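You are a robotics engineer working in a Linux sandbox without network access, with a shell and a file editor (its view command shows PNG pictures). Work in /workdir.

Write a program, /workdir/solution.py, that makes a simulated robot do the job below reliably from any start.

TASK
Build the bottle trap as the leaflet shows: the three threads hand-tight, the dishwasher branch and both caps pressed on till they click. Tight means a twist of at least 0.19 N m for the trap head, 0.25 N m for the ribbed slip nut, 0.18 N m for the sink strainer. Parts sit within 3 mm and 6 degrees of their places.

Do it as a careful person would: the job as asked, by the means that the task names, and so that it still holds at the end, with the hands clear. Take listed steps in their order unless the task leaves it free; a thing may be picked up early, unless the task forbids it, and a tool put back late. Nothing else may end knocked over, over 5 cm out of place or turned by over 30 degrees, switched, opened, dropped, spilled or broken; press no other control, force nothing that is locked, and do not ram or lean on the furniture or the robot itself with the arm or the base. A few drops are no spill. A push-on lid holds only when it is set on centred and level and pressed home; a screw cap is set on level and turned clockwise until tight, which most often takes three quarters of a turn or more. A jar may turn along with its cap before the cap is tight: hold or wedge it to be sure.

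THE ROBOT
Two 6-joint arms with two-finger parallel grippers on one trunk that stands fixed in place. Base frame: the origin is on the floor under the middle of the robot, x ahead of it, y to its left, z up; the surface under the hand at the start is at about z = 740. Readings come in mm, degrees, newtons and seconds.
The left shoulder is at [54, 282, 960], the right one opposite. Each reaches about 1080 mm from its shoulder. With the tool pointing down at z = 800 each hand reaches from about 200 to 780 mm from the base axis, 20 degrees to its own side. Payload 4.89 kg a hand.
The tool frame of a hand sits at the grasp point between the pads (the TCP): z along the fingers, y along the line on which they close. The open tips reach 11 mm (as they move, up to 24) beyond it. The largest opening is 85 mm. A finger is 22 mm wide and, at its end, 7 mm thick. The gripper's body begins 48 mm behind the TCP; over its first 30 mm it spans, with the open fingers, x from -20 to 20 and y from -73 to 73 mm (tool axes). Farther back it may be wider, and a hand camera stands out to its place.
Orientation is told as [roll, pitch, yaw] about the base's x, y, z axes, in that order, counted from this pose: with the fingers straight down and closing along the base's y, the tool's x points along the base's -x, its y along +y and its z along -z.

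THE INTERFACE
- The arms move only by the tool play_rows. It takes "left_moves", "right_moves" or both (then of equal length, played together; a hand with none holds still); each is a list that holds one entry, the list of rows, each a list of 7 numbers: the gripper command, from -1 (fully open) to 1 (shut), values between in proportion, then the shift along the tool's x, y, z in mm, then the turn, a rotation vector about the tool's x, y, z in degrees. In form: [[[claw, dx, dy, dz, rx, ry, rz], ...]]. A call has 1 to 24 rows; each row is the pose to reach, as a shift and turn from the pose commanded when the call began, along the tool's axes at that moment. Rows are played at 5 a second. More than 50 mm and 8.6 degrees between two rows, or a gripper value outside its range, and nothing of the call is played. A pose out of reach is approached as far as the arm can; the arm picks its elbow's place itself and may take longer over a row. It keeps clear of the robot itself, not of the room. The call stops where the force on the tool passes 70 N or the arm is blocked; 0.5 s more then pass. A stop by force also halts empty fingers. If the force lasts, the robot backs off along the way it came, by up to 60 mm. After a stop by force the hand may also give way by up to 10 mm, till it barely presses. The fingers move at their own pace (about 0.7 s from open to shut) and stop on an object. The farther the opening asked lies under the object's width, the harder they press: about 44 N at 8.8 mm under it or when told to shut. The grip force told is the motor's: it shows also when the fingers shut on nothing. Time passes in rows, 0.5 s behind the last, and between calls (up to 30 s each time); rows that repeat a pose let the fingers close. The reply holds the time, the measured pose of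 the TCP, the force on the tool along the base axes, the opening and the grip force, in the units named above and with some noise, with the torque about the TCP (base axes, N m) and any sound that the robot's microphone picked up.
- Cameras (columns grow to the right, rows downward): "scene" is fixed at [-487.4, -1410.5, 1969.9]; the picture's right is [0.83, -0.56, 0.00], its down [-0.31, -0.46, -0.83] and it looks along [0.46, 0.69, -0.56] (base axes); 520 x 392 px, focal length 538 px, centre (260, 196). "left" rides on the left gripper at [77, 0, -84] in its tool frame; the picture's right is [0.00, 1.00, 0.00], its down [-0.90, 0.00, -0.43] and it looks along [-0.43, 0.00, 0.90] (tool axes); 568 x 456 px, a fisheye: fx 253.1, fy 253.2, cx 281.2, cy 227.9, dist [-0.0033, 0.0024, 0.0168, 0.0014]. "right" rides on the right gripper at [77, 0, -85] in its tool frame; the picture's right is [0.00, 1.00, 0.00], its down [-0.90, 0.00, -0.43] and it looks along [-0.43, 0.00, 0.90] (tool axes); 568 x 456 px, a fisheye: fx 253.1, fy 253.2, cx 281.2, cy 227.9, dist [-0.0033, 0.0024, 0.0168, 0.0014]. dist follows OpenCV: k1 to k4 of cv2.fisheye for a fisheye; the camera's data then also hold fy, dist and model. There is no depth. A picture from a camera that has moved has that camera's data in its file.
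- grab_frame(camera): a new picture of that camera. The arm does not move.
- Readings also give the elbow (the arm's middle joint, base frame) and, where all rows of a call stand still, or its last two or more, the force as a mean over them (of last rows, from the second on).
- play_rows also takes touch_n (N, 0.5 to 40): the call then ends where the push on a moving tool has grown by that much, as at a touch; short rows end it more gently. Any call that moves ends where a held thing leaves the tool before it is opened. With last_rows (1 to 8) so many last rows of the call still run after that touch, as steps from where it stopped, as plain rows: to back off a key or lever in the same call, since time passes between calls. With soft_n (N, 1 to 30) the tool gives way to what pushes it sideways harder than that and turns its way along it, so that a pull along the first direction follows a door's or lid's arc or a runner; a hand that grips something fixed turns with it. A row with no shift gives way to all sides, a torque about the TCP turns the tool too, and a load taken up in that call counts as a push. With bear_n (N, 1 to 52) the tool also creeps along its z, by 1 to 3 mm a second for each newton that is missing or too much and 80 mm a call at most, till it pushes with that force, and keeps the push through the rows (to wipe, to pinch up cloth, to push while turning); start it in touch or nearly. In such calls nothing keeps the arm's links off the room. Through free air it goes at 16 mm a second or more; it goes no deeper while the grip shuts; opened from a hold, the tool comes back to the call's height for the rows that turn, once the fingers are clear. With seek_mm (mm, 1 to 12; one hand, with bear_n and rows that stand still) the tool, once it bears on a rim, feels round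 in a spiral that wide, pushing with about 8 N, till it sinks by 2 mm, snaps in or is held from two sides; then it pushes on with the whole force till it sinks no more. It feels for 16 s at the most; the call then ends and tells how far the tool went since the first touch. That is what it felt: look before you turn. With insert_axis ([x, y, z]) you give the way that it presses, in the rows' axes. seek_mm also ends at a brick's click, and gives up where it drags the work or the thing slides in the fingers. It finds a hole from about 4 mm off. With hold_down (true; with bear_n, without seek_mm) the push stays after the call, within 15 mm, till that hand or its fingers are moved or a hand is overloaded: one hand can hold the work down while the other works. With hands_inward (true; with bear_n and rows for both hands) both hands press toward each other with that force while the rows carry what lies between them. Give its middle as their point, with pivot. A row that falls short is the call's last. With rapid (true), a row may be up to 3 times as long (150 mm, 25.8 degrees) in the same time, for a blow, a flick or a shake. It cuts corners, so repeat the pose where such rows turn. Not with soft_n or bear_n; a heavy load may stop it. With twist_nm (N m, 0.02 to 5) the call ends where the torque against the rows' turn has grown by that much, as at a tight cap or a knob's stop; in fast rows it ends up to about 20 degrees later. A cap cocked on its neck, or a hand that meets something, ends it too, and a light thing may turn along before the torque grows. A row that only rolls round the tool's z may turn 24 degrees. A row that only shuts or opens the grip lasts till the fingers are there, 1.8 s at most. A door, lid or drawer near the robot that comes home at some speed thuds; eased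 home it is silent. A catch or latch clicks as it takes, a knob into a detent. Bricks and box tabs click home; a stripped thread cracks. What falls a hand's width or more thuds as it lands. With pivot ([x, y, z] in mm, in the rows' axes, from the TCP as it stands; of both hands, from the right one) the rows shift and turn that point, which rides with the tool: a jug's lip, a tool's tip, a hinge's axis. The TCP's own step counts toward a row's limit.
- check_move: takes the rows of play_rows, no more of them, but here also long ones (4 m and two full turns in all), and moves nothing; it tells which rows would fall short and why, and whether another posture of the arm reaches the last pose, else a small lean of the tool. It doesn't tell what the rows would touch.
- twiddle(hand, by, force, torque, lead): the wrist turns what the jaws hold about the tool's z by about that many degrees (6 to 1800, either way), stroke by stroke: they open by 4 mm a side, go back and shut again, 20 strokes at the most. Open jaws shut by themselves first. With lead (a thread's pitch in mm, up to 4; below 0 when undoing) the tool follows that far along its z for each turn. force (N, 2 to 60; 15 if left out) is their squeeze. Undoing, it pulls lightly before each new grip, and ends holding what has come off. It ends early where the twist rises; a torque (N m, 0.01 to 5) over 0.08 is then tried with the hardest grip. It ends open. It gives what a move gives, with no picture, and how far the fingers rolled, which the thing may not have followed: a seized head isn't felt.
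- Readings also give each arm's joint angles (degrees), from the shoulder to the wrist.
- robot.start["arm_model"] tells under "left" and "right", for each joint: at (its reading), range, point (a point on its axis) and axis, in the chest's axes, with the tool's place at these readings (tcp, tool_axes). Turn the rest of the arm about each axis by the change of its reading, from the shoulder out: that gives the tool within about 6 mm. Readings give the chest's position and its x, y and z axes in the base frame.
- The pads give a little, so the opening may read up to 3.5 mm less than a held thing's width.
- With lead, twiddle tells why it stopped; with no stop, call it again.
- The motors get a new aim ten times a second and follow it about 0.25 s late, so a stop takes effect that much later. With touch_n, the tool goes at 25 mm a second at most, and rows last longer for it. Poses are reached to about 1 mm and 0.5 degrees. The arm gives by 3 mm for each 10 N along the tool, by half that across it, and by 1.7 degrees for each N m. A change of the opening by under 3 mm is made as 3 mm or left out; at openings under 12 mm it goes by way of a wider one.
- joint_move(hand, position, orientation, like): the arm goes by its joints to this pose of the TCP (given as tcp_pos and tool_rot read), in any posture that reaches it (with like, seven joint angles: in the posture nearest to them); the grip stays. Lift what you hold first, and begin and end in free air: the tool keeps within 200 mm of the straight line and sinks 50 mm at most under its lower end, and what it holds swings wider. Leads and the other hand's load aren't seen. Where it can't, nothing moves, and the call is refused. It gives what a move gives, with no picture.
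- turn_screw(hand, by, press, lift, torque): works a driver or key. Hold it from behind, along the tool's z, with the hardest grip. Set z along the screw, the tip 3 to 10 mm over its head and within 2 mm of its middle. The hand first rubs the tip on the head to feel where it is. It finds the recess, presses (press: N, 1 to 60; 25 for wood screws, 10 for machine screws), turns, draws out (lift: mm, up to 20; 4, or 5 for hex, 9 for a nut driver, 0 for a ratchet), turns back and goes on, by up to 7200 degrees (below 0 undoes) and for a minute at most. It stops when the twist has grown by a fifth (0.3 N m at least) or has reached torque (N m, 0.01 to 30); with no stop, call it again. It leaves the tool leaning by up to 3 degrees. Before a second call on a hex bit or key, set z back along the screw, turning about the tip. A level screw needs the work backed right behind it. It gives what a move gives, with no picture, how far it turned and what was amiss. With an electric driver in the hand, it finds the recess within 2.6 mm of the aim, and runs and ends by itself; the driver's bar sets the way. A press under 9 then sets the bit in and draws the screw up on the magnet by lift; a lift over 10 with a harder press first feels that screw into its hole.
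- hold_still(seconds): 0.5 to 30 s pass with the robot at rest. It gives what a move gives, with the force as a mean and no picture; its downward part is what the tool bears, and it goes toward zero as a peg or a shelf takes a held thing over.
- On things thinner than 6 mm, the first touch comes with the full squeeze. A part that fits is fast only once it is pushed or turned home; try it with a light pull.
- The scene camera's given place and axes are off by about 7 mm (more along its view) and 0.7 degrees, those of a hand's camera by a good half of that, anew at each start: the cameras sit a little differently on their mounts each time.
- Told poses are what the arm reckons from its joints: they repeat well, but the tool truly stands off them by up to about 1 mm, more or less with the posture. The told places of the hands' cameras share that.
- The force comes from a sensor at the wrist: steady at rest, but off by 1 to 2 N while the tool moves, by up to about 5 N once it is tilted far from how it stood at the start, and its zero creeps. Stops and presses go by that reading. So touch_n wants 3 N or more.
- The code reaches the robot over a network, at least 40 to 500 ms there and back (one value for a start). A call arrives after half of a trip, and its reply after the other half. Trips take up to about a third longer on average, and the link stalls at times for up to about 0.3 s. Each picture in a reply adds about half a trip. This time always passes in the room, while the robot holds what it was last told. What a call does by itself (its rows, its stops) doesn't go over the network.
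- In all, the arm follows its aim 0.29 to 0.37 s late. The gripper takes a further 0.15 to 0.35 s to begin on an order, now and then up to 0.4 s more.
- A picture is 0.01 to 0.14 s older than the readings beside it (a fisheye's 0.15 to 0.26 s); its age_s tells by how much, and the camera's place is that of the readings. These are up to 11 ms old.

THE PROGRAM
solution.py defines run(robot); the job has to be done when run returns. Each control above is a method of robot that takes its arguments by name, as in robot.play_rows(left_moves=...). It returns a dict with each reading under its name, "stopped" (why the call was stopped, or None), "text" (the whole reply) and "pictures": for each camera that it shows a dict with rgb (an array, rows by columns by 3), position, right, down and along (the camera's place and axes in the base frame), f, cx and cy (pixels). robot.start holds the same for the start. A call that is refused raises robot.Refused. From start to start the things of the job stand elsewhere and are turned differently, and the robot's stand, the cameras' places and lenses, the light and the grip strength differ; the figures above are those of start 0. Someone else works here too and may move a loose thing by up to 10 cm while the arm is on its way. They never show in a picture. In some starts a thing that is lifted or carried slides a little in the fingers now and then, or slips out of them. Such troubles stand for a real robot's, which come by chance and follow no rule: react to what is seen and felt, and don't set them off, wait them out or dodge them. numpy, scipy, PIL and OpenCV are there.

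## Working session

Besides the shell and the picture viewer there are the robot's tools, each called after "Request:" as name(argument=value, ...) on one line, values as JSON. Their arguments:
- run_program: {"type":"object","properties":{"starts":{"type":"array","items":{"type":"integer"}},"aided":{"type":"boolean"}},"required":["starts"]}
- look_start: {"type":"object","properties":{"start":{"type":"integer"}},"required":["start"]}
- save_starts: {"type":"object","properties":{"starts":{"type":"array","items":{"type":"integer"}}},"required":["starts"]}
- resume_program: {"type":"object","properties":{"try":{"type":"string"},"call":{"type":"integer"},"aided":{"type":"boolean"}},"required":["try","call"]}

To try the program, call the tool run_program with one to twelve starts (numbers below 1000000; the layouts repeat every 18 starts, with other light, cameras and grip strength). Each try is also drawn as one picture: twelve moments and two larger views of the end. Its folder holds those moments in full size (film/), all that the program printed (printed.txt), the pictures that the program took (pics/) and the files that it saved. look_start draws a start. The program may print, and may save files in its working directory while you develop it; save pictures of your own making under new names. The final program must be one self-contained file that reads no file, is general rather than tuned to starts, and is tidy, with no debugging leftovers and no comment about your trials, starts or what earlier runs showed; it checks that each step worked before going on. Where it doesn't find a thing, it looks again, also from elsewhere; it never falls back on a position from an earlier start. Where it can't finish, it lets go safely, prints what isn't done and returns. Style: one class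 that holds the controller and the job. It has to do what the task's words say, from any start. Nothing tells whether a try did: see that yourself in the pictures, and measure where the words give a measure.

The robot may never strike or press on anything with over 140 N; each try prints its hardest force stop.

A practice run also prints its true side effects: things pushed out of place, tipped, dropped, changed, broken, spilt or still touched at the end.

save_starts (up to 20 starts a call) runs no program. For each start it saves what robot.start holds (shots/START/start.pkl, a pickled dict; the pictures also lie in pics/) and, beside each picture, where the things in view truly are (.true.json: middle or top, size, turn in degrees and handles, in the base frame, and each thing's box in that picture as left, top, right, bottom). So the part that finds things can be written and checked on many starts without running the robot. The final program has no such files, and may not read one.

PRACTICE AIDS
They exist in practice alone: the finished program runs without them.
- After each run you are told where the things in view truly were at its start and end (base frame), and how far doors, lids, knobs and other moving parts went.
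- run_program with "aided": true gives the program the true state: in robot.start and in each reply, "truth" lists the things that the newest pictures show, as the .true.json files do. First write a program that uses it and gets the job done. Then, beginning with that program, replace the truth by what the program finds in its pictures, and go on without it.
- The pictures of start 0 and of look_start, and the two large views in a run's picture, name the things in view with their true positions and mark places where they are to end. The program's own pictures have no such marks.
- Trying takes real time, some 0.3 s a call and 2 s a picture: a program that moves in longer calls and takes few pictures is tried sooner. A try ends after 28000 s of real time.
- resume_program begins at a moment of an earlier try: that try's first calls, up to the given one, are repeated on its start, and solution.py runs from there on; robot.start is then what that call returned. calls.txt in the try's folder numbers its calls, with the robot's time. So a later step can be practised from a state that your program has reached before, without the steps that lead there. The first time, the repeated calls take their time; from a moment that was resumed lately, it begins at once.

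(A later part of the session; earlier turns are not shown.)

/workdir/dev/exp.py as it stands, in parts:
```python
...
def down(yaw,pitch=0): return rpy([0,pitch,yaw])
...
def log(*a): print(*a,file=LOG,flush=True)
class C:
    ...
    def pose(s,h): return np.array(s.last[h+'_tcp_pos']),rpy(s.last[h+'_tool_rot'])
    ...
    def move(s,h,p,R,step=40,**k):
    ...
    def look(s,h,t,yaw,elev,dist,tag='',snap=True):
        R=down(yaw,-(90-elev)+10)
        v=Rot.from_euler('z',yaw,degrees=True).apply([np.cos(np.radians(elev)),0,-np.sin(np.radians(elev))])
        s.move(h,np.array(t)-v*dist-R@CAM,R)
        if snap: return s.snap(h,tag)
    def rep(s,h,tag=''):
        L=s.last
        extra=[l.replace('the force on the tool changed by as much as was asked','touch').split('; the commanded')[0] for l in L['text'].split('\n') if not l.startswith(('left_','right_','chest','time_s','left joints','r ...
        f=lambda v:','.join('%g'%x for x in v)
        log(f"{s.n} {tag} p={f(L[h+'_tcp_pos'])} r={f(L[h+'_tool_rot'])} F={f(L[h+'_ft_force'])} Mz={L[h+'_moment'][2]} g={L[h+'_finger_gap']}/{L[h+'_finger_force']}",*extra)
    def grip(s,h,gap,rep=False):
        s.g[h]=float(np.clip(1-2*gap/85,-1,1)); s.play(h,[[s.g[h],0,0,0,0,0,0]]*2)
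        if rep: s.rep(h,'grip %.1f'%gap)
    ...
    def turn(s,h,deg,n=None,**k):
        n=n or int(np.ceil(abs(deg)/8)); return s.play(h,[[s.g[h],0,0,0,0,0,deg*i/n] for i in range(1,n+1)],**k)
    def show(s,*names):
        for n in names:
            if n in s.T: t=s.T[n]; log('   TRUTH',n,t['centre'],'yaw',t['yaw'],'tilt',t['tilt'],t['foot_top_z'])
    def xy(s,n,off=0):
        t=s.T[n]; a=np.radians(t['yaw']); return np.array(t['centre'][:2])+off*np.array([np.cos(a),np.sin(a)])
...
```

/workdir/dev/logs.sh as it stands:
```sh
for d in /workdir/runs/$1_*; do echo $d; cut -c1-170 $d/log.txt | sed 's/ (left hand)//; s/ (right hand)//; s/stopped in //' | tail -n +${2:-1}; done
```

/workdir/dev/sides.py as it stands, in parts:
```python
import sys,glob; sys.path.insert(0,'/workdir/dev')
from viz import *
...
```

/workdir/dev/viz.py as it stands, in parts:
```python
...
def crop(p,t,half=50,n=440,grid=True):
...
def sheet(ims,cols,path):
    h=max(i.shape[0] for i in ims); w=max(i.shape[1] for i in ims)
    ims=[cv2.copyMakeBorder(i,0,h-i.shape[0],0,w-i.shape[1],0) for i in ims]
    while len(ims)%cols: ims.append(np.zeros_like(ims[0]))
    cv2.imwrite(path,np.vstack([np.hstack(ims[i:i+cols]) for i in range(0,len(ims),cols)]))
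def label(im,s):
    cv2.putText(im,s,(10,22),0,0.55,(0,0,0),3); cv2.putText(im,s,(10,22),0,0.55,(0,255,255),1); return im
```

```bash
cd /workdir; ls runs | tail -2; cat runs/012*/log.txt | cut -c1-600
```

```text
011_start68
012_start32
0  p=634.7,-0.3,906 r=0.2,0.1,-138 F=0.2,0.4,-0.2 Mz=0.01 g=70.5/0.0
0 twiddle p=635.2,-0.1,905.9 r=0.2,0.1,-49.5 F=0,-0.3,-0.3 Mz=-0.03 g=61.3/0.0 fingers rolled: 61.0 strokes: 3 stopped: the twist at the wrist rose to the torque asked for
176.2
   TRUTH trap head [663.0, -15.0, 857.0] yaw -28.0 tilt 0 [820.0, 894.0]
   TRUTH trap bowl stand [635.0, 0.0, 791.0] yaw -93.0 tilt 0 [752.0, 830.0]
   TRUTH bowl seal [635.0, 0.0, 833.0] yaw -94.0 tilt 0 [830.0, 836.0]
time_s: 176.2
left_tcp_pos: [635.2, -0.1, 905.9]
left_tool_rot: [0.2, 0.1, -49.5]
left_ft_force: [0.0, -0.3, -0.3]
left_mean force: [-0.08, -0.21, -0.3]
left_moment: [0.06, 0.02, -0.03]
left_finger_gap: 61.3
left_finger_force: 0.0
left_joint angles: [25.4, 34.8, 0.0, 79.5, 114.3, 90.2, -24.1]
left_elbow: [276.1, 310.1, 1309.0]
right_tcp_pos: [634.9, -175.0, 1021.3]
right_tool_rot: [0.1, -65.0, 89.9]
right_ft_force: [1.1, -1.0, 0.9]
right_mean force: [0.8, -1.0, 0.93]
right_moment: [-0.06, 0.08, 0.17]
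right_finger_gap: 85.3
right_finger_force: 0.0
right_joint angles: [-10.9, 18.0, 0.0, 103.1, 99.1, 27.1, -114.5]
right_elbow: [190.0, -438.1, 1364.0]
chest position: [0.2, -0.1, 960.0]
chest axes: [[1.0, 0.0, 0.0], [0.0, 1.0, 0.0], [0.0, 0.0, 1.0]]
fingers rolled: 61.0
strokes: 3
stopped: the twist at the wrist rose to the torque asked for ['stopped', 'text', 'time_s', 'left_tcp_pos', 'left_tool_rot', 'left_ft_force', 'left_mean force', 'left_moment', 'left_finger_gap', 'left_finger_force', 'left_joint angles', 'left_elbow', 'right_tcp_pos', 'right_tool_rot', 'right_ft_force', 'right_mean force', 'right_moment', 'right_finger_gap', 'right_finger_force', 'right_joint angles', 'right_elbow', 'chest position', 'chest axes', 'fingers rolled', 'strokes', 'truth', 'pictures']
real 24.87796974182129
```

```bash
cd /workdir; cat > solution.py <<'E'
import sys,time; sys.path.insert(0,'/workdir/dev')
from exp import *
def run(robot):
    c=C(robot); h='left'; o='right'; t0=time.time()
    S=np.array([635,0.])
    c.grip(h,30)
    c.turn(h,20,bear_n=20); c.turn(h,30,bear_n=20); c.rep(h); 
    c.turn(h,10,bear_n=20,n=5); c.rep(h); 
    for i in range(25):
        r=c.turn(h,3,bear_n=20,n=2); c.rep(h,'more'); t=c.T['trap head']; log('      ',t['yaw'],c.T['trap bowl stand']['yaw'])
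        if c.last[h+'_moment'][2]>1.3 or 'crack' in r['text']: break
    p=c.pose(h)[0]; c.grip(h,70,True); c.show('trap head','trap bowl stand','bowl seal')
    c.move(h,p+[0,0,100],down(0))
    y=c.T['trap head']['yaw']; V=c.xy('trap head',68-31.5)
    c.look(h,[*V,890],0,90,150,'vent')
    c.look(h,[*S,894],0,90,150,'head')
    c.move(h,[500,300,1050],down(0))
    c.look(o,[*c.xy('trap head'),860],y+90,15,200,'side')
    log('real',time.time()-t0)
E
```

```text
(no output)
```

Request:
resume_program(try="runs/011_start32", call=81, aided=true)

```text
start 32: the program ran to its end; ended at 211 s after 54 calls; force stops 0; side effects: none; picture: runs/013_start32/film.png
truly, at the start (base frame, mm): catch cup middle [699.0, 122.0, 785.0], turned 156.0 degrees; bowl seal middle [495.0, 250.0, 763.0], turned -90.0 degrees; vent float middle [552.0, 164.0, 764.0], turned 35.0 degrees; dip tube middle [606.0, -375.0, 822.0], turned 21.0 degrees; slip washer middle [485.0, -140.0, 764.0], turned -90.0 degrees; strainer gasket middle [585.0, -300.0, 763.0], turned -90.0 degrees; strainer insert middle [685.0, -220.0, 770.0], turned -90.0 degrees; trap head middle [595.0, 249.0, 789.0], turned -90.0 degrees; vent cap middle [526.0, 337.0, 765.0], turned -159.0 degrees; ribbed slip nut middle [477.0, -234.0, 763.0], turned 79.0 degrees; dishwasher branch middle [498.0, -49.0, 779.0], turned -63.0 degrees; spigot cap middle [676.0, -377.0, 750.0], turned 52.0 degrees; sink strainer middle [683.0, -121.0, 772.0], turned 95.0 degrees; trap bowl stand middle [635.0, 0.0, 791.0], turned -90.0 degrees; trap parts board middle [690.0, 0.0, 761.0], turned -90.0 degrees; leaflet middle [839.0, 0.0, 885.0], turned -90.0 degrees
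truly, at the end (base frame, mm): vent float middle [552.0, 164.0, 764.0], turned 35.0 degrees; dip tube middle [606.0, -375.0, 822.0], turned 21.0 degrees; slip washer middle [485.0, -140.0, 764.0], turned -90.0 degrees; strainer gasket middle [585.0, -300.0, 763.0], turned -90.0 degrees; strainer insert middle [685.0, -220.0, 770.0], turned -90.0 degrees; trap head middle [657.0, -31.0, 857.0], turned -17.0 degrees; vent cap middle [526.0, 337.0, 765.0], turned -159.0 degrees; ribbed slip nut middle [477.0, -234.0, 763.0], turned 79.0 degrees; dishwasher branch middle [498.0, -49.0, 779.0], turned -63.0 degrees; spigot cap middle [676.0, -377.0, 750.0], turned 52.0 degrees; sink strainer middle [683.0, -121.0, 772.0], turned 95.0 degrees; trap bowl stand middle [627.0, -21.0, 791.0], turned -92.0 degrees; trap parts board middle [690.0, 0.0, 761.0], turned -90.0 degrees; leaflet middle [839.0, 0.0, 885.0], turned -90.0 degrees
```

```bash
cd /workdir; sh dev/logs.sh 013;  cat > /tmp/v.py <<'E'
import sys; sys.path.insert(0,'/workdir/dev')
from viz import *
S=pickle.load(open('runs/013_start32/shots.pkl','rb'))
ims=[]
for p,t,hf in zip(S,[None,None,None],[30,40,75]):
    T=[t for t in p['truth'] if t['name']=='trap head'][0]; a=np.radians(T['yaw']); u=np.array([np.cos(a),np.sin(a),0])
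    t={'vent':np.array([635,0,890])+68*u,'head':[635,0,894],'side':np.array([635,0,860])+31.5*u}[p['tag']]
    ims.append(label(crop(p,t,hf,600)[0],p['tag']))
sheet(ims,3,'/tmp/a.png')
E
python /tmp/v.py
```

```text
/workdir/runs/013_start32
3  p=635,0.2,902.8 r=0,0.3,172.1 F=-2.9,1.8,18.6 Mz=0.03 g=40.8/30.9
4  p=635.1,0.2,902.8 r=0,0.3,162.4 F=-4.2,2.1,19.6 Mz=0.18 g=40.8/31.7
5 more p=635,0.2,902.7 r=0,0.4,159.8 F=-1.8,4.4,19.9 Mz=0.18 g=40.8/31.2
       -15.0 -90.0
6 more p=635,0.2,902.7 r=0,0.3,159.7 F=-1.4,6.8,19.8 Mz=0.18 g=40.8/31.4 left hand out of reach, approached as far as the arm can: row 1 (row 1: joint 6 at its end (1 is 
       -15.0 -90.0
7 more p=635.1,-0,902.7 r=-0.1,0.2,159.7 F=-1.8,13.3,20.3 Mz=0.14 g=40.8/31.7 left hand out of reach, approached as far as the arm can: row 1 (row 1: joint 6 at its end (
       -15.0 -90.0
8 more p=635.1,-0.1,902.8 r=-0.1,0.2,159.2 F=-0.1,15,20.1 Mz=0.19 g=40.8/31.7 left hand out of reach, approached as far as the arm can: row 1 (row 1: joint 6 at its end (
       -15.0 -90.0
9 more p=635,-0.9,902.9 r=-0.3,0.2,159.1 F=1.3,16.2,20.1 Mz=0.17 g=40.8/31.3 left hand out of reach, approached as far as the arm can: row 1 (row 1: joint 6 at its end (1
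       -15.0 -90.0
10 more p=634.9,-1.7,903.2 r=-0.6,0.3,159.1 F=2.2,16.9,20.3 Mz=0.14 g=40.8/32.1 left hand out of reach, approached as far as the arm can: row 1 (row 1: joint 6 at its end
       -15.0 -90.0
11 more p=635.2,-2.6,903.5 r=-0.9,0.4,158.9 F=6.8,17.1,19.2 Mz=0.01 g=40.8/31.5 left hand out of reach, approached as far as the arm can: row 1 (row 1: joint 6 at its end
       -15.0 -90.0
12 more p=635.1,-3.6,903.8 r=-1.2,0.4,158.8 F=7,18.7,21.3 Mz=-0.02 g=40.8/31.2 left hand out of reach, approached as far as the arm can: row 1 (row 1: joint 6 at its end 
       -15.0 -90.0
13 more p=635.4,-4.2,903.9 r=-1.4,0.6,158.4 F=11.3,18.3,20.4 Mz=-0.1 g=40.8/31.0 left hand out of reach, approached as far as the arm can: row 1 (row 1: joint 6 at its en
       -16.0 -91.0
14 more p=635.2,-5.2,904.2 r=-1.6,0.7,158.4 F=11.1,19,21.4 Mz=-0.12 g=40.8/31.5 left hand out of reach, approached as far as the arm can: row 1 (row 1: joint 6 at its end
       -16.0 -91.0
15 more p=634.9,-6.4,904.6 r=-1.9,0.7,158.3 F=12.3,20.2,21.8 Mz=-0.15 g=40.8/31.6 left hand out of reach, approached as far as the arm can: row 1 (row 1: joint 6 at its e
       -16.0 -91.0
16 more p=635.2,-7.3,905 r=-2,0.6,158.1 F=13.4,20.6,22.5 Mz=-0.09 g=40.8/31.7 left hand out of reach, approached as far as the arm can: row 1 (row 1: joint 6 at its end (
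       -16.0 -91.0
17 more p=634.7,-8.2,905.3 r=-2.2,0.7,157.9 F=13.9,20.7,22.7 Mz=-0.13 g=40.8/31.4 left hand out of reach, approached as far as the arm can: row 1 (row 1: joint 6 at its e
       -16.0 -91.0
18 more p=634.1,-8.8,905.3 r=-2.3,0.7,157.9 F=13.9,20.7,23.2 Mz=-0.14 g=40.8/30.9 left hand out of reach, approached as far as the arm can: row 1 (row 1: joint 6 at its e
       -16.0 -91.0
19 more p=630.8,-12.5,903.8 r=-0.8,0.6,158 F=8.1,15.9,20.2 Mz=-0.03 g=40.8/32.0 left hand out of reach, approached as far as the arm can: row 1 (row 1: joint 6 at its end
       -16.0 -91.0
20 more p=630.9,-13.7,904.2 r=-1.1,0.5,157.7 F=10.8,16,19.6 Mz=-0.05 g=40.8/31.3 left hand out of reach, approached as far as the arm can: row 1 (row 1: joint 6 at its en
       -16.0 -91.0
21 more p=630.8,-14.5,904.1 r=-1.4,0.4,157.6 F=11.3,17.6,21.4 Mz=-0.1 g=40.8/31.1 left hand out of reach, approached as far as the arm can: row 1 (row 1: joint 6 at its e
       -16.0 -91.0
22 more p=630.5,-15.7,904.8 r=-1.8,0.4,157.5 F=11.9,19,21.7 Mz=-0.17 g=40.8/31.3 left hand out of reach, approached as far as the arm can: row 1 (row 1: joint 6 at its en
       -17.0 -91.0
23 more p=630,-16.1,905 r=-1.9,0.7,157.1 F=12.6,18.7,21.5 Mz=-0.13 g=40.8/31.1 left hand out of reach, approached as far as the arm can: row 1 (row 1: joint 6 at its end 
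       -17.0 -92.0
24 more p=629.3,-17.1,905.5 r=-2.2,0.8,157.1 F=13.2,19.5,21.6 Mz=-0.13 g=40.8/31.5 left hand out of reach, approached as far as the arm can: row 1 (row 1: joint 6 at its 
       -17.0 -92.0
25 more p=629.6,-18.1,905.6 r=-2.4,0.7,157 F=13.3,20.5,22.8 Mz=-0.17 g=40.8/31.3 left hand out of reach, approached as far as the arm can: row 1 (row 1: joint 6 at its en
       -17.0 -92.0
26 more p=625.8,-22.1,903 r=-0.5,0.7,157.1 F=7.7,13.9,19.1 Mz=-0.03 g=40.8/31.4 left hand out of reach, approached as far as the arm can: row 1 (row 1: joint 6 at its end
       -17.0 -92.0
27 more p=625.9,-22.6,903.2 r=-0.7,0.6,156.9 F=9.8,15.4,20.1 Mz=0.02 g=40.8/30.9 left hand out of reach, approached as far as the arm can: row 1 (row 1: joint 6 at its en
       -17.0 -92.0
28 more p=626.2,-23.8,903.9 r=-1,0.5,156.7 F=10.5,16.1,19.7 Mz=-0.07 g=40.8/31.1 left hand out of reach, approached as far as the arm can: row 1 (row 1: joint 6 at its en
       -17.0 -92.0
29 more p=625.8,-24.2,904.1 r=-1.2,0.6,156.7 F=11.4,16.4,19.6 Mz=-0.07 g=40.8/32.0 left hand out of reach, approached as far as the arm can: row 1 (row 1: joint 6 at its 
       -17.0 -92.0
30 grip 70.0 p=626.4,-22.8,903.6 r=-0.7,0.6,156.7 F=0.3,-0.6,-0.5 Mz=-0.03 g=69.9/0.0
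   TRUTH trap head [657.0, -31.0, 857.0] yaw -17.0 tilt 0 [820.0, 894.0]
   TRUTH trap bowl stand [627.0, -21.0, 791.0] yaw -92.0 tilt 0 [752.0, 830.0]
real 86.62574982643127
```

View /tmp/a.png

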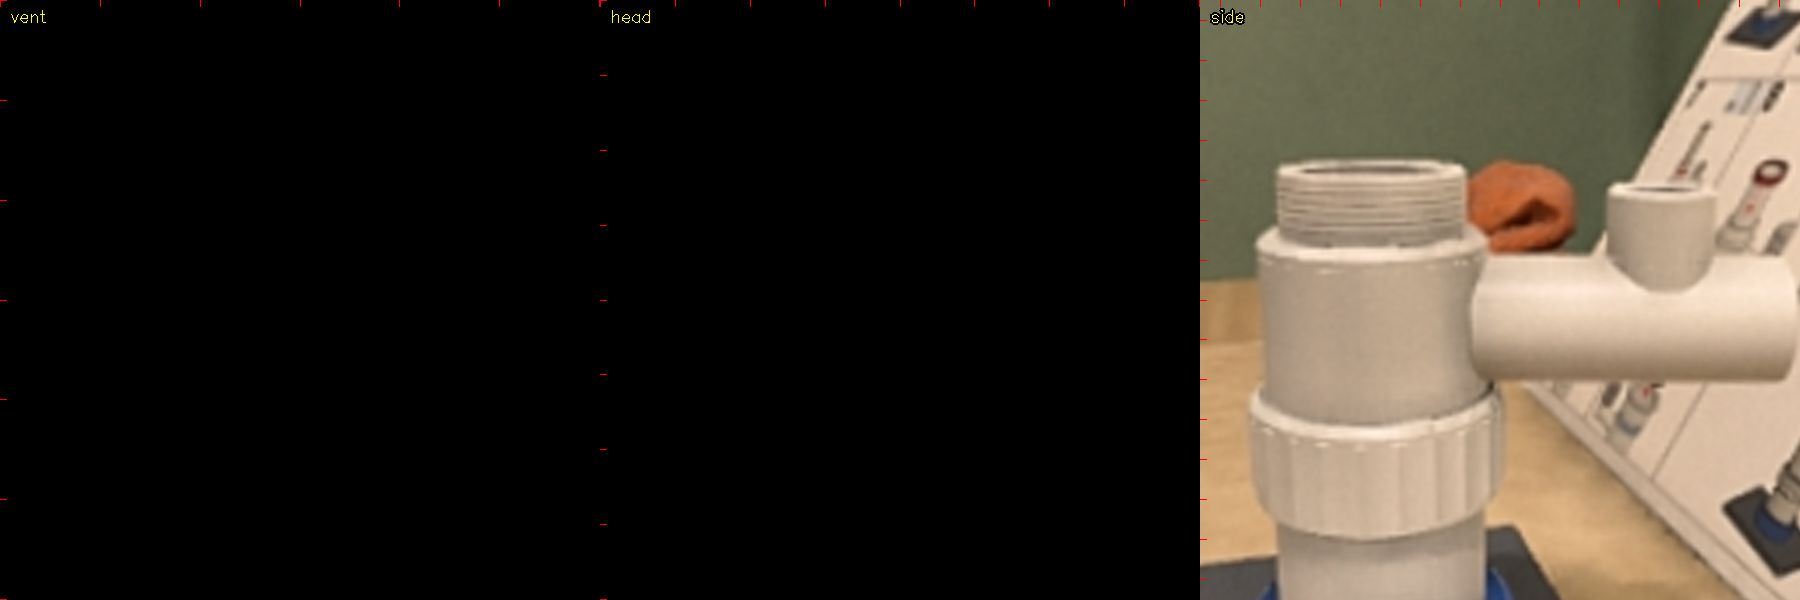

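```bash
cd /workdir; python - <<'E'
import pickle,numpy as np
for n in (0,5):
    s=pickle.load(open(f'shots/{n}/start.pkl','rb'))
    for h in ('left','right'):
        m=s['arm_model'][h]
        if n==0: print(m)
        print(n,h,s[h+'_tcp_pos'],s[h+'_tool_rot'],s[h+'_joint angles'],s['chest position'],s['chest axes'])
print(s.keys())
for n in range(18):
    s=pickle.load(open(f'shots/{n}/start.pkl','rb'))
    print(n,s['left_tcp_pos'],s['right_tcp_pos'],s['left_tool_rot'],s['right_tool_rot'],s['chest position'])
E
```

```text
{'at': [2.3, 3.69, 0.0, 97.97, 101.67, 89.97, 2.3], 'range': [[-170.0, 170.0], [-95.0, 112.0], [0.0, 0.0], [2.0, 164.0], [-66.0, 273.0], [-170.0, 170.0], [-175.0, 175.0]], 'point': [[60.0, 420.0, 0.0], [54.5, 282.1, 0.0], [54.5, 282.1, 0.0], [87.0, 411.9, 424.1], [470.6, 396.5, 344.9], [465.5, 269.6, 344.9], [565.5, 265.5, 244.9]], 'axis': [[0.0, 0.0, -1.0], [0.0402, 0.9992, 0.0], [0.0, 0.0, 0.0], [0.0402, 0.9992, 0.0], [-0.0402, -0.9992, 0.0], [0.9992, -0.0402, 0.0001], [-0.0001, 0.0006, 1.0]], 'slides': [False, False, False, False, False, False, False], 'tcp': [565.5, 265.4, 102.8], 'tool_axes': [[-1.0, 0.0001, -0.0001], [0.0001, 1.0, -0.0006], [0.0001, -0.0006, -1.0]]}
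0 left [565.6, 265.4, 1062.9] [0.0, 0.0, 0.0] [2.3, 3.7, 0.0, 98.0, 101.7, 90.0, 2.3] [-0.0, 0.1, 960.1] [[1.0, 0.0, 0.0], [0.0, 1.0, 0.0], [0.0, 0.0, 1.0]]
{'at': [2.74, 14.69, 0.0, 91.09, 105.8, 90.02, 2.85], 'range': [[-170.0, 170.0], [-95.0, 112.0], [0.0, 0.0], [2.0, 164.0], [-66.0, 273.0], [-170.0, 170.0], [-175.0, 175.0]], 'point': [[60.0, -420.0, 0.0], [53.4, -282.2, 0.0], [53.4, -282.2, 0.0], [167.3, -407.8, 411.1], [544.1, -389.8, 304.5], [538.0, -262.9, 304.5], [637.9, -258.2, 204.6]], 'axis': [[0.0, 0.0, 1.0], [-0.0479, 0.9989, 0.0], [0.0, 0.0, 0.0], [-0.0479, 0.9989, 0.0], [0.0479, -0.9989, 0.0], [-0.9989, -0.0479, -0.0004], [0.0004, -0.0003, -1.0]], 'slides': [False, False, False, False, False, False, False], 'tcp': [638.0, -258.2, 62.5], 'tool_axes': [[-1.0, 0.0018, -0.0004], [0.0018, 1.0, -0.0003], [0.0004, -0.0003, -1.0]]}
0 right [638.0, -258.0, 1022.2] [0.0, 0.0, -0.1] [2.7, 14.7, 0.0, 91.1, 105.8, 90.0, 2.8] [-0.0, 0.1, 960.1] [[1.0, 0.0, 0.0], [0.0, 1.0, 0.0], [0.0, 0.0, 1.0]]
5 left [547.4, 122.0, 1077.5] [0.0, 0.1, 0.1] [17.9, 9.3, 0.0, 89.5, 98.7, 90.0, 18.0] [-0.2, 0.1, 960.1] [[1.0, 0.0004, 0.0], [-0.0004, 1.0, 0.0], [0.0, 0.0, 1.0]]
5 right [600.3, -458.9, 1031.4] [0.0, 0.0, 0.0] [-18.5, 6.5, 0.0, 99.6, 106.2, 90.0, -18.4] [-0.2, 0.1, 960.1] [[1.0, 0.0004, 0.0], [-0.0004, 1.0, 0.0], [0.0, 0.0, 1.0]]
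dict_keys(['stopped', 'text', 'time_s', 'left_tcp_pos', 'left_tool_rot', 'left_ft_force', 'left_moment', 'left_finger_gap', 'left_finger_force', 'left_joint angles', 'left_elbow', 'right_tcp_pos', 'right_tool_rot', 'right_ft_force', 'right_moment', 'right_finger_gap', 'right_finger_force', 'right_joint angles', 'right_elbow', 'chest position', 'chest axes', 'pictures', 'arm_model'])
0 [565.6, 265.4, 1062.9] [638.0, -258.0, 1022.2] [0.0, 0.0, 0.0] [0.0, 0.0, -0.1] [-0.0, 0.1, 960.1]
1 [657.9, 209.0, 1047.0] [692.7, -361.9, 1004.8] [0.0, -0.1, 0.1] [-0.2, -0.2, 0.1] [0.0, 0.1, 960.3]
2 [474.6, -10.3, 1098.1] [636.8, -494.5, 1092.2] [0.0, 0.1, 0.1] [0.0, 0.0, 0.0] [-0.1, 0.1, 960.1]
3 [558.2, 52.0, 1059.5] [530.9, -331.0, 1025.6] [0.0, 0.0, 0.0] [0.0, 0.0, 0.0] [0.0, -0.1, 960.1]
4 [553.1, 91.3, 1069.6] [649.6, -463.3, 1053.7] [0.0, 0.1, 0.0] [0.0, 0.0, 0.0] [0.1, 0.2, 960.0]
5 [547.4, 122.0, 1077.5] [600.3, -458.9, 1031.4] [0.0, 0.1, 0.1] [0.0, 0.0, 0.0] [-0.2, 0.1, 960.1]
6 [538.6, 155.4, 1044.2] [544.4, -272.8, 1031.8] [0.0, -0.1, -0.1] [0.0, 0.1, 0.1] [-0.0, 0.1, 960.0]
7 [558.0, 53.0, 1065.2] [526.4, -439.3, 1103.7] [0.0, 0.0, 0.0] [0.0, 0.0, 0.0] [0.1, 0.2, 960.0]
8 [541.4, 147.9, 1069.7] [596.8, -385.7, 1042.1] [-0.1, 0.0, 0.0] [-0.1, 0.0, 0.0] [0.0, -0.0, 959.9]
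9 [545.4, 129.0, 1055.6] [580.0, -410.2, 1094.1] [0.1, 0.0, 0.0] [0.0, 0.0, 0.0] [0.1, -0.2, 959.9]
10 [542.1, 142.2, 1100.8] [560.7, -312.6, 1039.7] [-0.1, 0.0, 0.1] [0.0, 0.0, 0.0] [-0.0, -0.0, 960.1]
11 [557.1, 63.3, 1055.7] [611.5, -525.0, 1033.3] [0.0, 0.0, 0.1] [0.0, 0.0, 0.0] [-0.1, 0.1, 960.0]
12 [554.5, 282.1, 1053.4] [507.6, -237.2, 1069.9] [0.0, 0.0, 0.0] [0.0, 0.1, 0.0] [-0.0, -0.2, 960.0]
13 [559.0, 44.7, 1083.2] [566.4, -442.9, 1063.8] [0.1, 0.0, 0.0] [0.0, 0.0, 0.0] [0.0, 0.1, 959.9]
14 [548.9, 116.3, 1047.9] [660.8, -395.8, 1076.1] [0.0, 0.0, 0.1] [0.0, 0.0, 0.0] [-0.0, -0.0, 959.9]
15 [670.0, 184.0, 1019.2] [539.2, -356.6, 1012.0] [0.0, 0.0, 0.1] [0.0, 0.0, 0.0] [-0.0, 0.1, 959.9]
16 [593.0, 297.9, 1009.2] [613.2, -213.5, 1076.8] [0.0, 0.0, 0.0] [0.0, 0.0, 0.0] [0.1, -0.1, 959.9]
17 [564.7, 315.8, 1087.6] [620.8, -170.5, 1024.7] [0.0, 0.0, 0.0] [0.0, 0.1, 0.1] [0.1, 0.1, 960.0]
```

```bash
cd /workdir; python - <<'E'
import cv2,numpy as np,json
ims=[cv2.imread(f'shots/{n}/pics/000_{h}.png') for n,h in [(1,'left'),(2,'right'),(5,'left'),(5,'right'),(7,'left'),(7,'right'),(9,'right'),(11,'left'),(17,'left')]]
cv2.imwrite('/tmp/a.png',np.vstack([np.hstack(ims[i:i+3]) for i in (0,3,6)]))
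for n in range(18):
    T={}
    for c in('scene','left','right'):
        T.update({t['name']:t for t in json.load(open(f'shots/{n}/pics/000_{c}.true.json'))['things']})
    S=T['trap bowl stand']['centre']
    f=lambda k:'%s(%d,%d%s)'%(k.split()[-1][:4],T[k]['centre'][0]-S[0],T[k]['centre'][1]-S[1],' t%d'%T[k]['tilt'] if T[k]['tilt'] else '') if k in T else '?'
    print(n,S[:2],*[f(k) for k in ['catch cup','trap head','vent float','vent cap','dip tube','ribbed slip nut','dishwasher branch','spigot cap','sink strainer','strainer insert']])
E
```

```text
0 [585.0, 150.0] cup(-78,159) head(-49,285 t96) floa(100,251) cap(46,194) tube(-45,-470 t90) nut(-168,-215) bran(-54,-166) cap(-156,-366) stra(50,-140) inse(21,-208)
1 [635.0, 100.0] cup(-35,138) head(-10,298 t95) floa(91,257) cap(-74,230) tube(53,-385) nut(-178,-214) bran(-138,-30) cap(4,-339) stra(-18,-115) inse(66,-224)
2 [635.0, -50.0] cup(-162,47) head(9,281 t96) floa(110,232) cap(-112,328) tube(-24,-373) nut(-186,-230) bran(-46,-146) cap(-188,-378 t90) stra(50,-140) inse(39,-238)
3 [635.0, 0.0] cup(-53,112) head(5,192 t96) floa(67,303) cap(-57,346) tube(-133,-374) nut(-177,-239) bran(-67,-136) cap(-49,-371) stra(50,-140) inse(13,-243)
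4 [585.0, -50.0] cup(-86,113) head(28,175 t96) floa(88,238) cap(-128,342) tube(-37,-379) nut(-164,19) bran(-50,-190) cap(-193,-327) stra(50,-140) inse(25,-224)
5 [585.0, 0.0] cup(-58,114) head(-136,354 t113) floa(57,200) cap(41,376 t89) tube(-27,-373) nut(-165,18) bran(-50,-190) cap(-125,-400 t180) stra(50,-140) inse(-161,-209)
6 [685.0, 50.0] cup(-48,125) head(-60,362 t96) floa(67,201) cap(51,293) tube(16,-373) nut(-85,-229) bran(-113,16) cap(-148,-336) stra(18,-126) inse(-7,-210)
7 [685.0, -50.0] cup(-96,104) head(-40,248) floa(71,235) cap(-26,407 t180) tube(-48,-397) nut(-118,-225) bran(-50,-190) cap(-139,-375 t90) stra(46,-130) inse(50,-220)
8 [635.0, 50.0] cup(-187,110) head(-30,198 t96) floa(58,193) cap(-122,323) tube(-147,-386) nut(-175,-230) bran(-86,-152) cap(-78,-378 t90) stra(-110,-50) inse(50,-220)
9 [785.0, 0.0] cup(-88,123) head(10,167 t96) floa(96,235) cap(32,328) tube(28,-454 t90) nut(-158,-244) bran(-50,-190) cap(-129,-343) stra(50,-140) inse(36,-212)
10 [735.0, 50.0] cup(-149,107) head(-21,192 t96) floa(57,276) cap(-42,342) tube(-116,-347) nut(-118,-232) bran(-135,5) cap(46,-382) stra(50,-140) inse(61,-221)
11 [685.0, 0.0] cup(-173,156) head(-19,176 t96) floa(83,189) cap(-34,380 t90) tube(-84,-370) nut(-141,-240) bran(-50,-190) cap(-189,-373) stra(50,-140) inse(50,-220)
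12 [685.0, 100.0] cup(-149,70) head(-46,196 t96) floa(112,296) cap(-125,316) tube(52,-377) nut(-158,-37) bran(-57,-165) cap(-77,-378) stra(50,-140) inse(50,-220)
13 [685.0, -50.0] cup(-109,123) head(-40,248) floa(80,213) cap(23,265) tube(-121,-300) nut(-153,-75) bran(-58,-152) cap(-120,-370) stra(50,-140) inse(50,-220)
14 [635.0, 0.0] cup(64,122) head(-40,248) floa(-83,164) cap(-109,337) tube(-29,-375) nut(-158,-234) bran(-137,-49) cap(41,-377) stra(48,-121) inse(50,-220)
15 [585.0, 50.0] cup(-181,52) head(-110,364 t96) floa(-51,161) cap(-34,325) tube(31,-399) nut(-150,-220) bran(-50,-190) cap(-94,-382) stra(-121,-54) inse(50,-220)
16 [635.0, 100.0] cup(-186,153) head(-54,260 t96) floa(63,183) cap(21,324) tube(-145,-377) nut(-182,-67) bran(-57,-137) cap(-30,-393) stra(-119,57) inse(50,-220)
17 [735.0, 150.0] cup(-167,33) head(24,274 t96) floa(88,236) cap(-18,367 t27) tube(33,-339) nut(-134,-222) bran(-50,-189) cap(-199,-333) stra(45,-125) inse(-170,-54)
```

View /tmp/a.png

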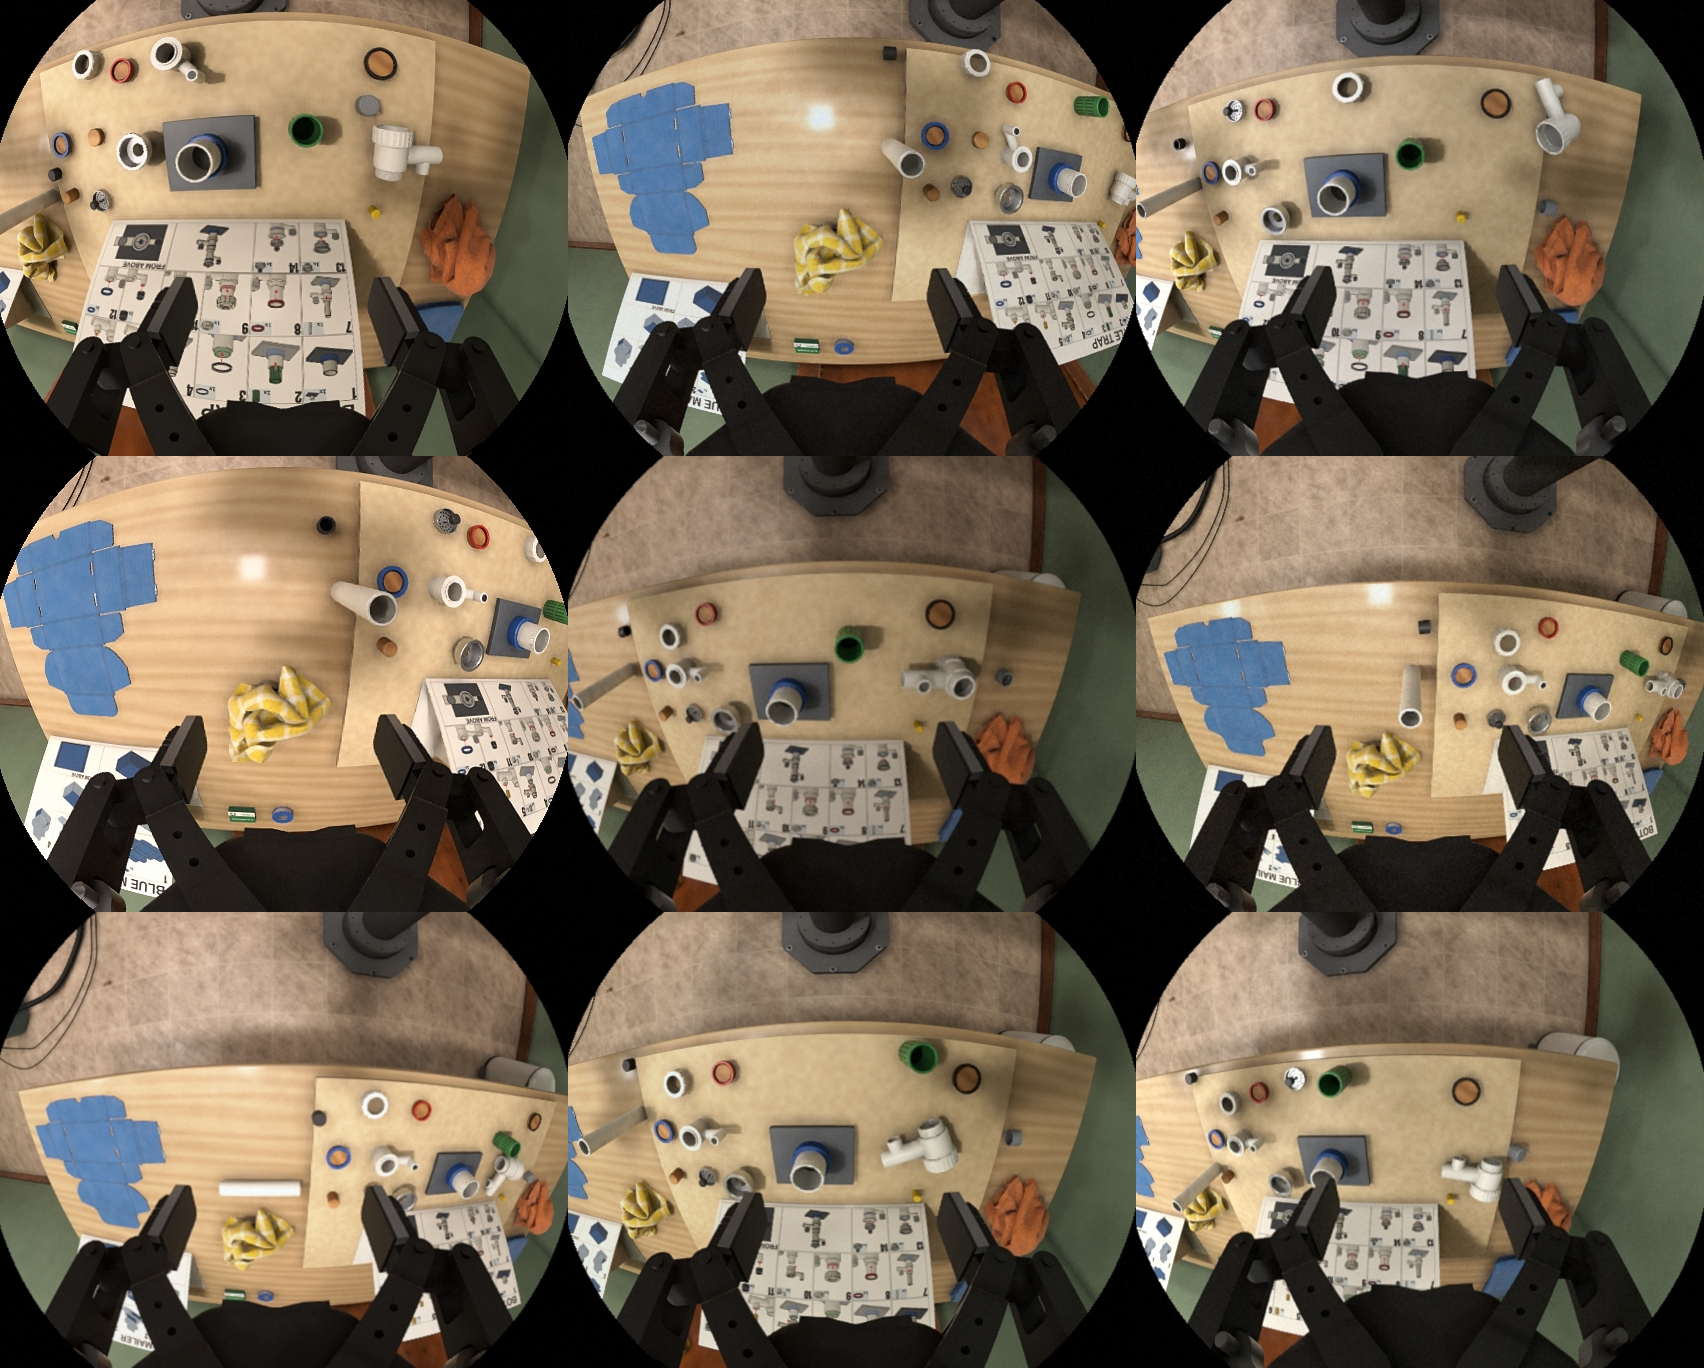

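```bash
cd /workdir; cat > dev/ctl.py <<'E'
import numpy as np, os, pickle, time
from scipy.spatial.transform import Rotation as Rot
UP=np.array([0,0,1.]); CAM=np.array([77,0,-84.])
LOG=open('log.txt','w')
def log(*a): print(*a,file=LOG,flush=True)
def startno(): return int(os.getcwd().split('start')[-1].split('_')[0])
def turn(axis,deg): return Rot.from_rotvec(np.asarray(axis,float)*deg,degrees=True).as_matrix()
def rpy(a): return Rot.from_euler('xyz',a,degrees=True).as_matrix()@np.diag([-1.,1,-1])
def down(yaw,pitch=0): return rpy([0,pitch,yaw])
def heading(deg): return np.array([np.cos(np.radians(deg)),np.sin(np.radians(deg)),0])
def wrap(a): return (a+180)%360-180
def tip(gap): return np.sqrt(57.15**2-(gap/2-5)**2)-32.3
class Ctl:
    def __init__(s,robot,model=None):
        s.r=robot; s.now=robot.start; s.shots=[]; s.T={}; s.n=0
        model=robot.start.get('arm_model') or pickle.load(open('/workdir/shots/0/start.pkl','rb'))['arm_model']
        s.arm={}
        for h,side in(('left',1),('right',-1)):
            m=model[h]; P=np.array(m['point']); n=np.array(m['axis'][1]); flat=lambda v:np.linalg.norm(v-n*(v@n))
            s.arm[h]=dict(side=side,base=P[0]+s.now['chest position'],offset=abs((P[5]-P[0])@n),upper=flat(P[3]-P[1]),fore=flat(P[4]-P[3]),
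                wrist=abs((P[6]-P[5])@m['axis'][5]),tool=abs((np.array(m['tcp'])-P[5])@m['axis'][6]),range=np.delete(m['range'],2,0))
        s.gap={h:(s.now[h+'_finger_gap'] if s.now[h+'_finger_force']<3 else s.now[h+'_finger_gap']-s.now[h+'_finger_force']/4) for h in s.arm}
        s.aim={h:s.pose(h) for h in s.arm}; s.upd(robot.start)
    def upd(s,o): s.T.update({t['name']:t for t in o.get('truth',[])})
    def pose(s,h): return np.array(s.now[h+'_tcp_pos']),rpy(s.now[h+'_tool_rot'])
    def ik(s,h,p,R):
        a=s.arm[h]; z=R[:,2]; W=p-a['tool']*z-a['base']; rho=np.hypot(W[0],W[1])
        if rho<a['offset']+100: return None
        psi=np.degrees(np.arctan2(W[1],W[0])+a['side']*np.arcsin(a['offset']/rho)); f,n=heading(psi),heading(psi+90)
        w=np.cross(z,n); w/=np.linalg.norm(w)+1e-9
        Q=W-a['wrist']*w; r,hh=Q@f,Q[2]; c=(r*r+hh*hh-a['upper']**2-a['fore']**2)/(2*a['upper']*a['fore'])
        if abs(c)>1: return None
        e=np.arccos(c); sh=np.arctan2(r,hh)-np.arctan2(a['fore']*np.sin(e),a['upper']+a['fore']*c)
        roll=np.arctan2(R[:,0]@np.cross(w,z),-R[:,0]@w)
        return np.array([-a['side']*psi,*np.degrees([sh,e,sh+e+np.arctan2(w[2],w@f),np.arccos(-a['side']*(z@n)),-a['side']*roll])])
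    def slack(s,h,q):
        if q is None: return -99
        r=s.arm[h]['range']; return min((q-r[:,0]).min(),(r[:,1]-q).min(),q[4]-15)
    def path(s,h,p,R,step=40,start=None):
        p0,R0=start or s.aim[h]; p=np.array(p,float)
        ax=np.cross(R0[:,2],R[:,2]); swing=np.degrees(np.arctan2(np.linalg.norm(ax),R0[:,2]@R[:,2])); ax/=np.linalg.norm(ax)+1e-12
        roll=Rot.from_matrix((turn(ax,swing)@R0).T@R).as_rotvec(degrees=True)[2]
        for rl in(roll,roll-360*np.sign(roll)):
            n=int(np.ceil(max(1,1.3*np.linalg.norm(p-p0)/step,1.3*np.hypot(swing,rl)/8.4)))
            t=np.arange(1,n+1)/n; t=t-0.3*np.sin(2*np.pi*t)/(2*np.pi)
            poses=[(p0+(p-p0)*u,turn(ax,swing*u)@R0@turn(UP,rl*u)) for u in t]
            q=[s.ik(h,*x) for x in [(p0,R0)]+poses]
            if all(s.slack(h,x)>0.5 for x in q[1:]) and q[0] is not None and np.abs(np.diff(q,axis=0)).max()<60: return poses
        return None
    def play(s,h,poses,**k):
        p0,R0=s.aim[h]; g=float(np.clip(1-2*s.gap[h]/85,-1,1)); s.n+=1
        rows=[[g,*map(float,R0.T@(p-p0)),*map(float,Rot.from_matrix(R0.T@R).as_rotvec(degrees=True))] for p,R in poses]
        s.now=s.r.play_rows(**{h+'_moves':[rows]},**k); s.upd(s.now)
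        s.aim[h]=s.pose(h) if s.now['stopped'] else poses[-1]
        if 'bear_n' in k and not s.now['stopped']:
            p,R=s.aim[h]; s.aim[h]=(p+R[:,2]*((s.pose(h)[0]-p)@R[:,2]),R)
        return s.now['stopped']
    def go(s,h,p,R=None,step=40,**k):
        poses=s.path(h,p,s.aim[h][1] if R is None else R,step)
        if poses is None: raise RuntimeError('no path %s %s'%(h,p))
        for i in range(0,len(poses),20):
            if s.play(h,poses[i:i+20],**k): return s.now['stopped']
    def shift(s,h,d,step=40,**k): return s.go(h,s.aim[h][0]+d,None,step,**k)
    def still(s,h,n=2,**k): return s.play(h,[s.aim[h]]*n,**k)
    def grip(s,h,gap): s.gap[h]=gap; s.still(h); return s.now[h+'_finger_gap']
    def roll(s,h,deg,rate=20,**k):
        p,R=s.aim[h]; n=int(np.ceil(abs(deg)/rate)); g=float(np.clip(1-2*s.gap[h]/85,-1,1)); s.n+=1
        s.now=s.r.play_rows(**{h+'_moves':[[[g,0,0,0,0,0,float(deg*(i+1)/n)] for i in range(n)]]},**k); s.upd(s.now)
        s.aim[h]=s.pose(h) if s.now['stopped'] else (p,R@turn(UP,deg))
        if 'bear_n' in k and not s.now['stopped']:
            p,R=s.aim[h]; s.aim[h]=(p+R[:,2]*((s.pose(h)[0]-p)@R[:,2]),R)
        return s.now['stopped']
    def j7(s,h): return -s.arm[h]['side']*s.now[h+'_joint angles'][6]
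    def snap(s,h,tag=''):
        o=s.r.grab_frame(camera=h); s.upd(o); s.n+=1
        p=dict(o['pictures'][h]); p['tag']=tag; p['hand']=h
        if h!='scene': p['tcp'],p['R']=s.pose(h); p['gap']=s.now[h+'_finger_gap']
        p['truth']=o.get('truth'); s.shots.append(p); pickle.dump(s.shots,open('shots.pkl','wb')); return p
    def look(s,h,t,yaw,elev,dist,tag='',snap=True):
        R=down(yaw,-(90-elev)+10); v=heading(yaw)*np.cos(np.radians(elev))-UP*np.sin(np.radians(elev))
        s.go(h,np.array(t)-v*dist-R@CAM,R)
        if snap: return s.snap(h,tag)
    def rep(s,h,tag=''):
        L=s.now
        extra=[l.replace('the force on the tool changed by as much as was asked','touch').split('; the commanded')[0] for l in L['text'].split('\n') if not l.startswith(('left_','right_','chest','time_s','left joints','right joints'))]
        f=lambda v:','.join('%g'%x for x in v)
        log(f"{s.n} {tag} p={f(L[h+'_tcp_pos'])} r={f(L[h+'_tool_rot'])} F={f(L[h+'_ft_force'])} Mz={L[h+'_moment'][2]} g={L[h+'_finger_gap']}/{L[h+'_finger_force']}",*extra)
    def show(s,*names):
        for n in names:
            if n in s.T: t=s.T[n]; log('   TRUTH',n,t['centre'],'yaw',t['yaw'],'tilt',t['tilt'],t['foot_top_z'])
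    def xy(s,n,off=0):
        t=s.T[n]; return np.array(t['centre'][:2])+off*heading(t['yaw'])[:2]
E
cd /tmp && python - <<'E'
import sys,pickle; sys.path.insert(0,'/workdir/dev')
from ctl import *
class R: pass
for n in (0,5,11):
    r=R(); r.start=pickle.load(open(f'/workdir/shots/{n}/start.pkl','rb')); c=Ctl(r)
    for h in c.arm: print(np.round(c.ik(h,*c.pose(h)),1),r.start[h+'_joint angles'])
print(c.arm['left'])
print(c.ik('right',np.array([634.9,-175,1021.3]),rpy([.1,-65,89.9])),[-10.9, 18.0, 0.0, 103.1, 99.1, 27.1, -114.5])
print(c.ik('left',np.array([635.2,-.1,905.9]),rpy([.2,.1,-49.5])),[25.4, 34.8, 0.0, 79.5, 114.3, 90.2, -24.1])
E
cd /workdir; cat > solution.py <<'E'
import sys,time; sys.path.insert(0,'/workdir/dev')
from ctl import *
def run(robot):
    c=Ctl(robot); h='left'; rng=np.random.default_rng(0)
    def err(t,R): 
        p,Q=c.pose(h); return np.round(p-t,1),np.round(Rot.from_matrix(Q@R.T).as_rotvec(degrees=True),1)
    for t,y in(([635,0,900],0),([550,200,800],90),([750,100,1000],-60)):
        t=np.array(t,float); R=down(y); c.go(h,t+[0,0,30],R); log('first',*err(t+[0,0,30],R))
        for i in range(4):
            c.go(h,t+[3,3,15],R); c.go(h,t,R); log('same',*err(t,R))
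        b=c.pose(h)[0]-t
        for i in range(4):
            c.go(h,t-b+[3,3,15],R); c.go(h,t-b,R); log('corr',*err(t,R)); b+=c.pose(h)[0]-t
        for i in range(1,5):
            c.go(h,t-b-[0,0,5*i],R); log('down',*err(t-[0,0,5*i],R))
        c.still(h,10); log('wait',*err(t-[0,0,20],R))
E
```

```text
[  2.3   3.7  97.9 101.7  90.    2.3] [2.3, 3.7, 0.0, 98.0, 101.7, 90.0, 2.3]
[  2.7  14.7  91.1 105.8  90.    2.8] [2.7, 14.7, 0.0, 91.1, 105.8, 90.0, 2.8]
[17.9  9.3 89.5 98.7 90.  18. ] [17.9, 9.3, 0.0, 89.5, 98.7, 90.0, 18.0]
[-18.4   6.6  99.6 106.1  90.  -18.4] [-18.5, 6.5, 0.0, 99.6, 106.2, 90.0, -18.4]
[ 23.   15.3  85.4 100.6  90.   23.1] [23.0, 15.3, 0.0, 85.3, 100.6, 90.0, 23.1]
[-24.6   9.1  96.3 105.4  90.  -24.6] [-24.6, 9.1, 0.0, 96.3, 105.5, 90.0, -24.6]
{'side': 1, 'base': array([ 59.9, 420.1, 960. ]), 'offset': np.float64(134.01001), 'upper': np.float64(425.0460424934299), 'fore': np.float64(391.92860309293974), 'wrist': np.float64(99.94156000000002), 'tool': np.float64(242.03184), 'range': array([[-170.,  170.],
       [ -95.,  112.],
       [   2.,  164.],
       [ -66.,  273.],
       [-170.,  170.],
       [-175.,  175.]])}
[ -10.92159378   18.05051882  103.11280516   99.03220214   27.14415517
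 -114.51505244] [-10.9, 18.0, 0.0, 103.1, 99.1, 27.1, -114.5]
[ 25.37943675  34.81268272  79.44588258 114.24902852  90.22340324
 -24.12071919] [25.4, 34.8, 0.0, 79.5, 114.3, 90.2, -24.1]
```

Request:
run_program(starts=[32])

```text
start 32: the program ran to its end; ended at 81 s after 67 calls; force stops 0; side effects: none; picture: runs/014_start32/film.png
truly, at the start (base frame, mm): catch cup middle [699.0, 122.0, 785.0], turned 156.0 degrees; bowl seal middle [495.0, 250.0, 763.0], turned -90.0 degrees; vent float middle [552.0, 164.0, 764.0], turned 35.0 degrees; dip tube middle [606.0, -375.0, 822.0], turned 21.0 degrees; slip washer middle [485.0, -140.0, 764.0], turned -90.0 degrees; strainer gasket middle [585.0, -300.0, 763.0], turned -90.0 degrees; strainer insert middle [685.0, -220.0, 770.0], turned -90.0 degrees; trap head middle [595.0, 249.0, 789.0], turned -90.0 degrees; vent cap middle [526.0, 337.0, 765.0], turned -159.0 degrees; ribbed slip nut middle [477.0, -234.0, 763.0], turned 79.0 degrees; dishwasher branch middle [498.0, -49.0, 779.0], turned -63.0 degrees; spigot cap middle [676.0, -377.0, 750.0], turned 52.0 degrees; sink strainer middle [683.0, -121.0, 772.0], turned 95.0 degrees; trap bowl stand middle [635.0, 0.0, 791.0], turned -90.0 degrees; trap parts board middle [690.0, 0.0, 761.0], turned -90.0 degrees; leaflet middle [839.0, 0.0, 885.0], turned -90.0 degrees
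truly, at the end (base frame, mm): catch cup middle [699.0, 122.0, 785.0], turned 156.0 degrees; bowl seal middle [495.0, 250.0, 763.0], turned -90.0 degrees; vent float middle [552.0, 164.0, 764.0], turned 35.0 degrees; dip tube middle [606.0, -375.0, 822.0], turned 21.0 degrees; slip washer middle [485.0, -140.0, 764.0], turned -90.0 degrees; strainer gasket middle [585.0, -300.0, 763.0], turned -90.0 degrees; strainer insert middle [685.0, -220.0, 770.0], turned -90.0 degrees; trap head middle [594.0, 271.0, 789.0], turned -106.0 degrees; vent cap middle [526.0, 337.0, 765.0], turned -159.0 degrees; ribbed slip nut middle [477.0, -234.0, 763.0], turned 79.0 degrees; dishwasher branch middle [498.0, -49.0, 779.0], turned -63.0 degrees; spigot cap middle [676.0, -377.0, 750.0], turned 52.0 degrees; sink strainer middle [683.0, -121.0, 772.0], turned 95.0 degrees; leaflet middle [839.0, 0.0, 885.0], turned -90.0 degrees; trap parts board middle [690.0, 0.0, 761.0], turned -90.0 degrees; trap bowl stand middle [635.0, 0.0, 791.0], turned -90.0 degrees
```

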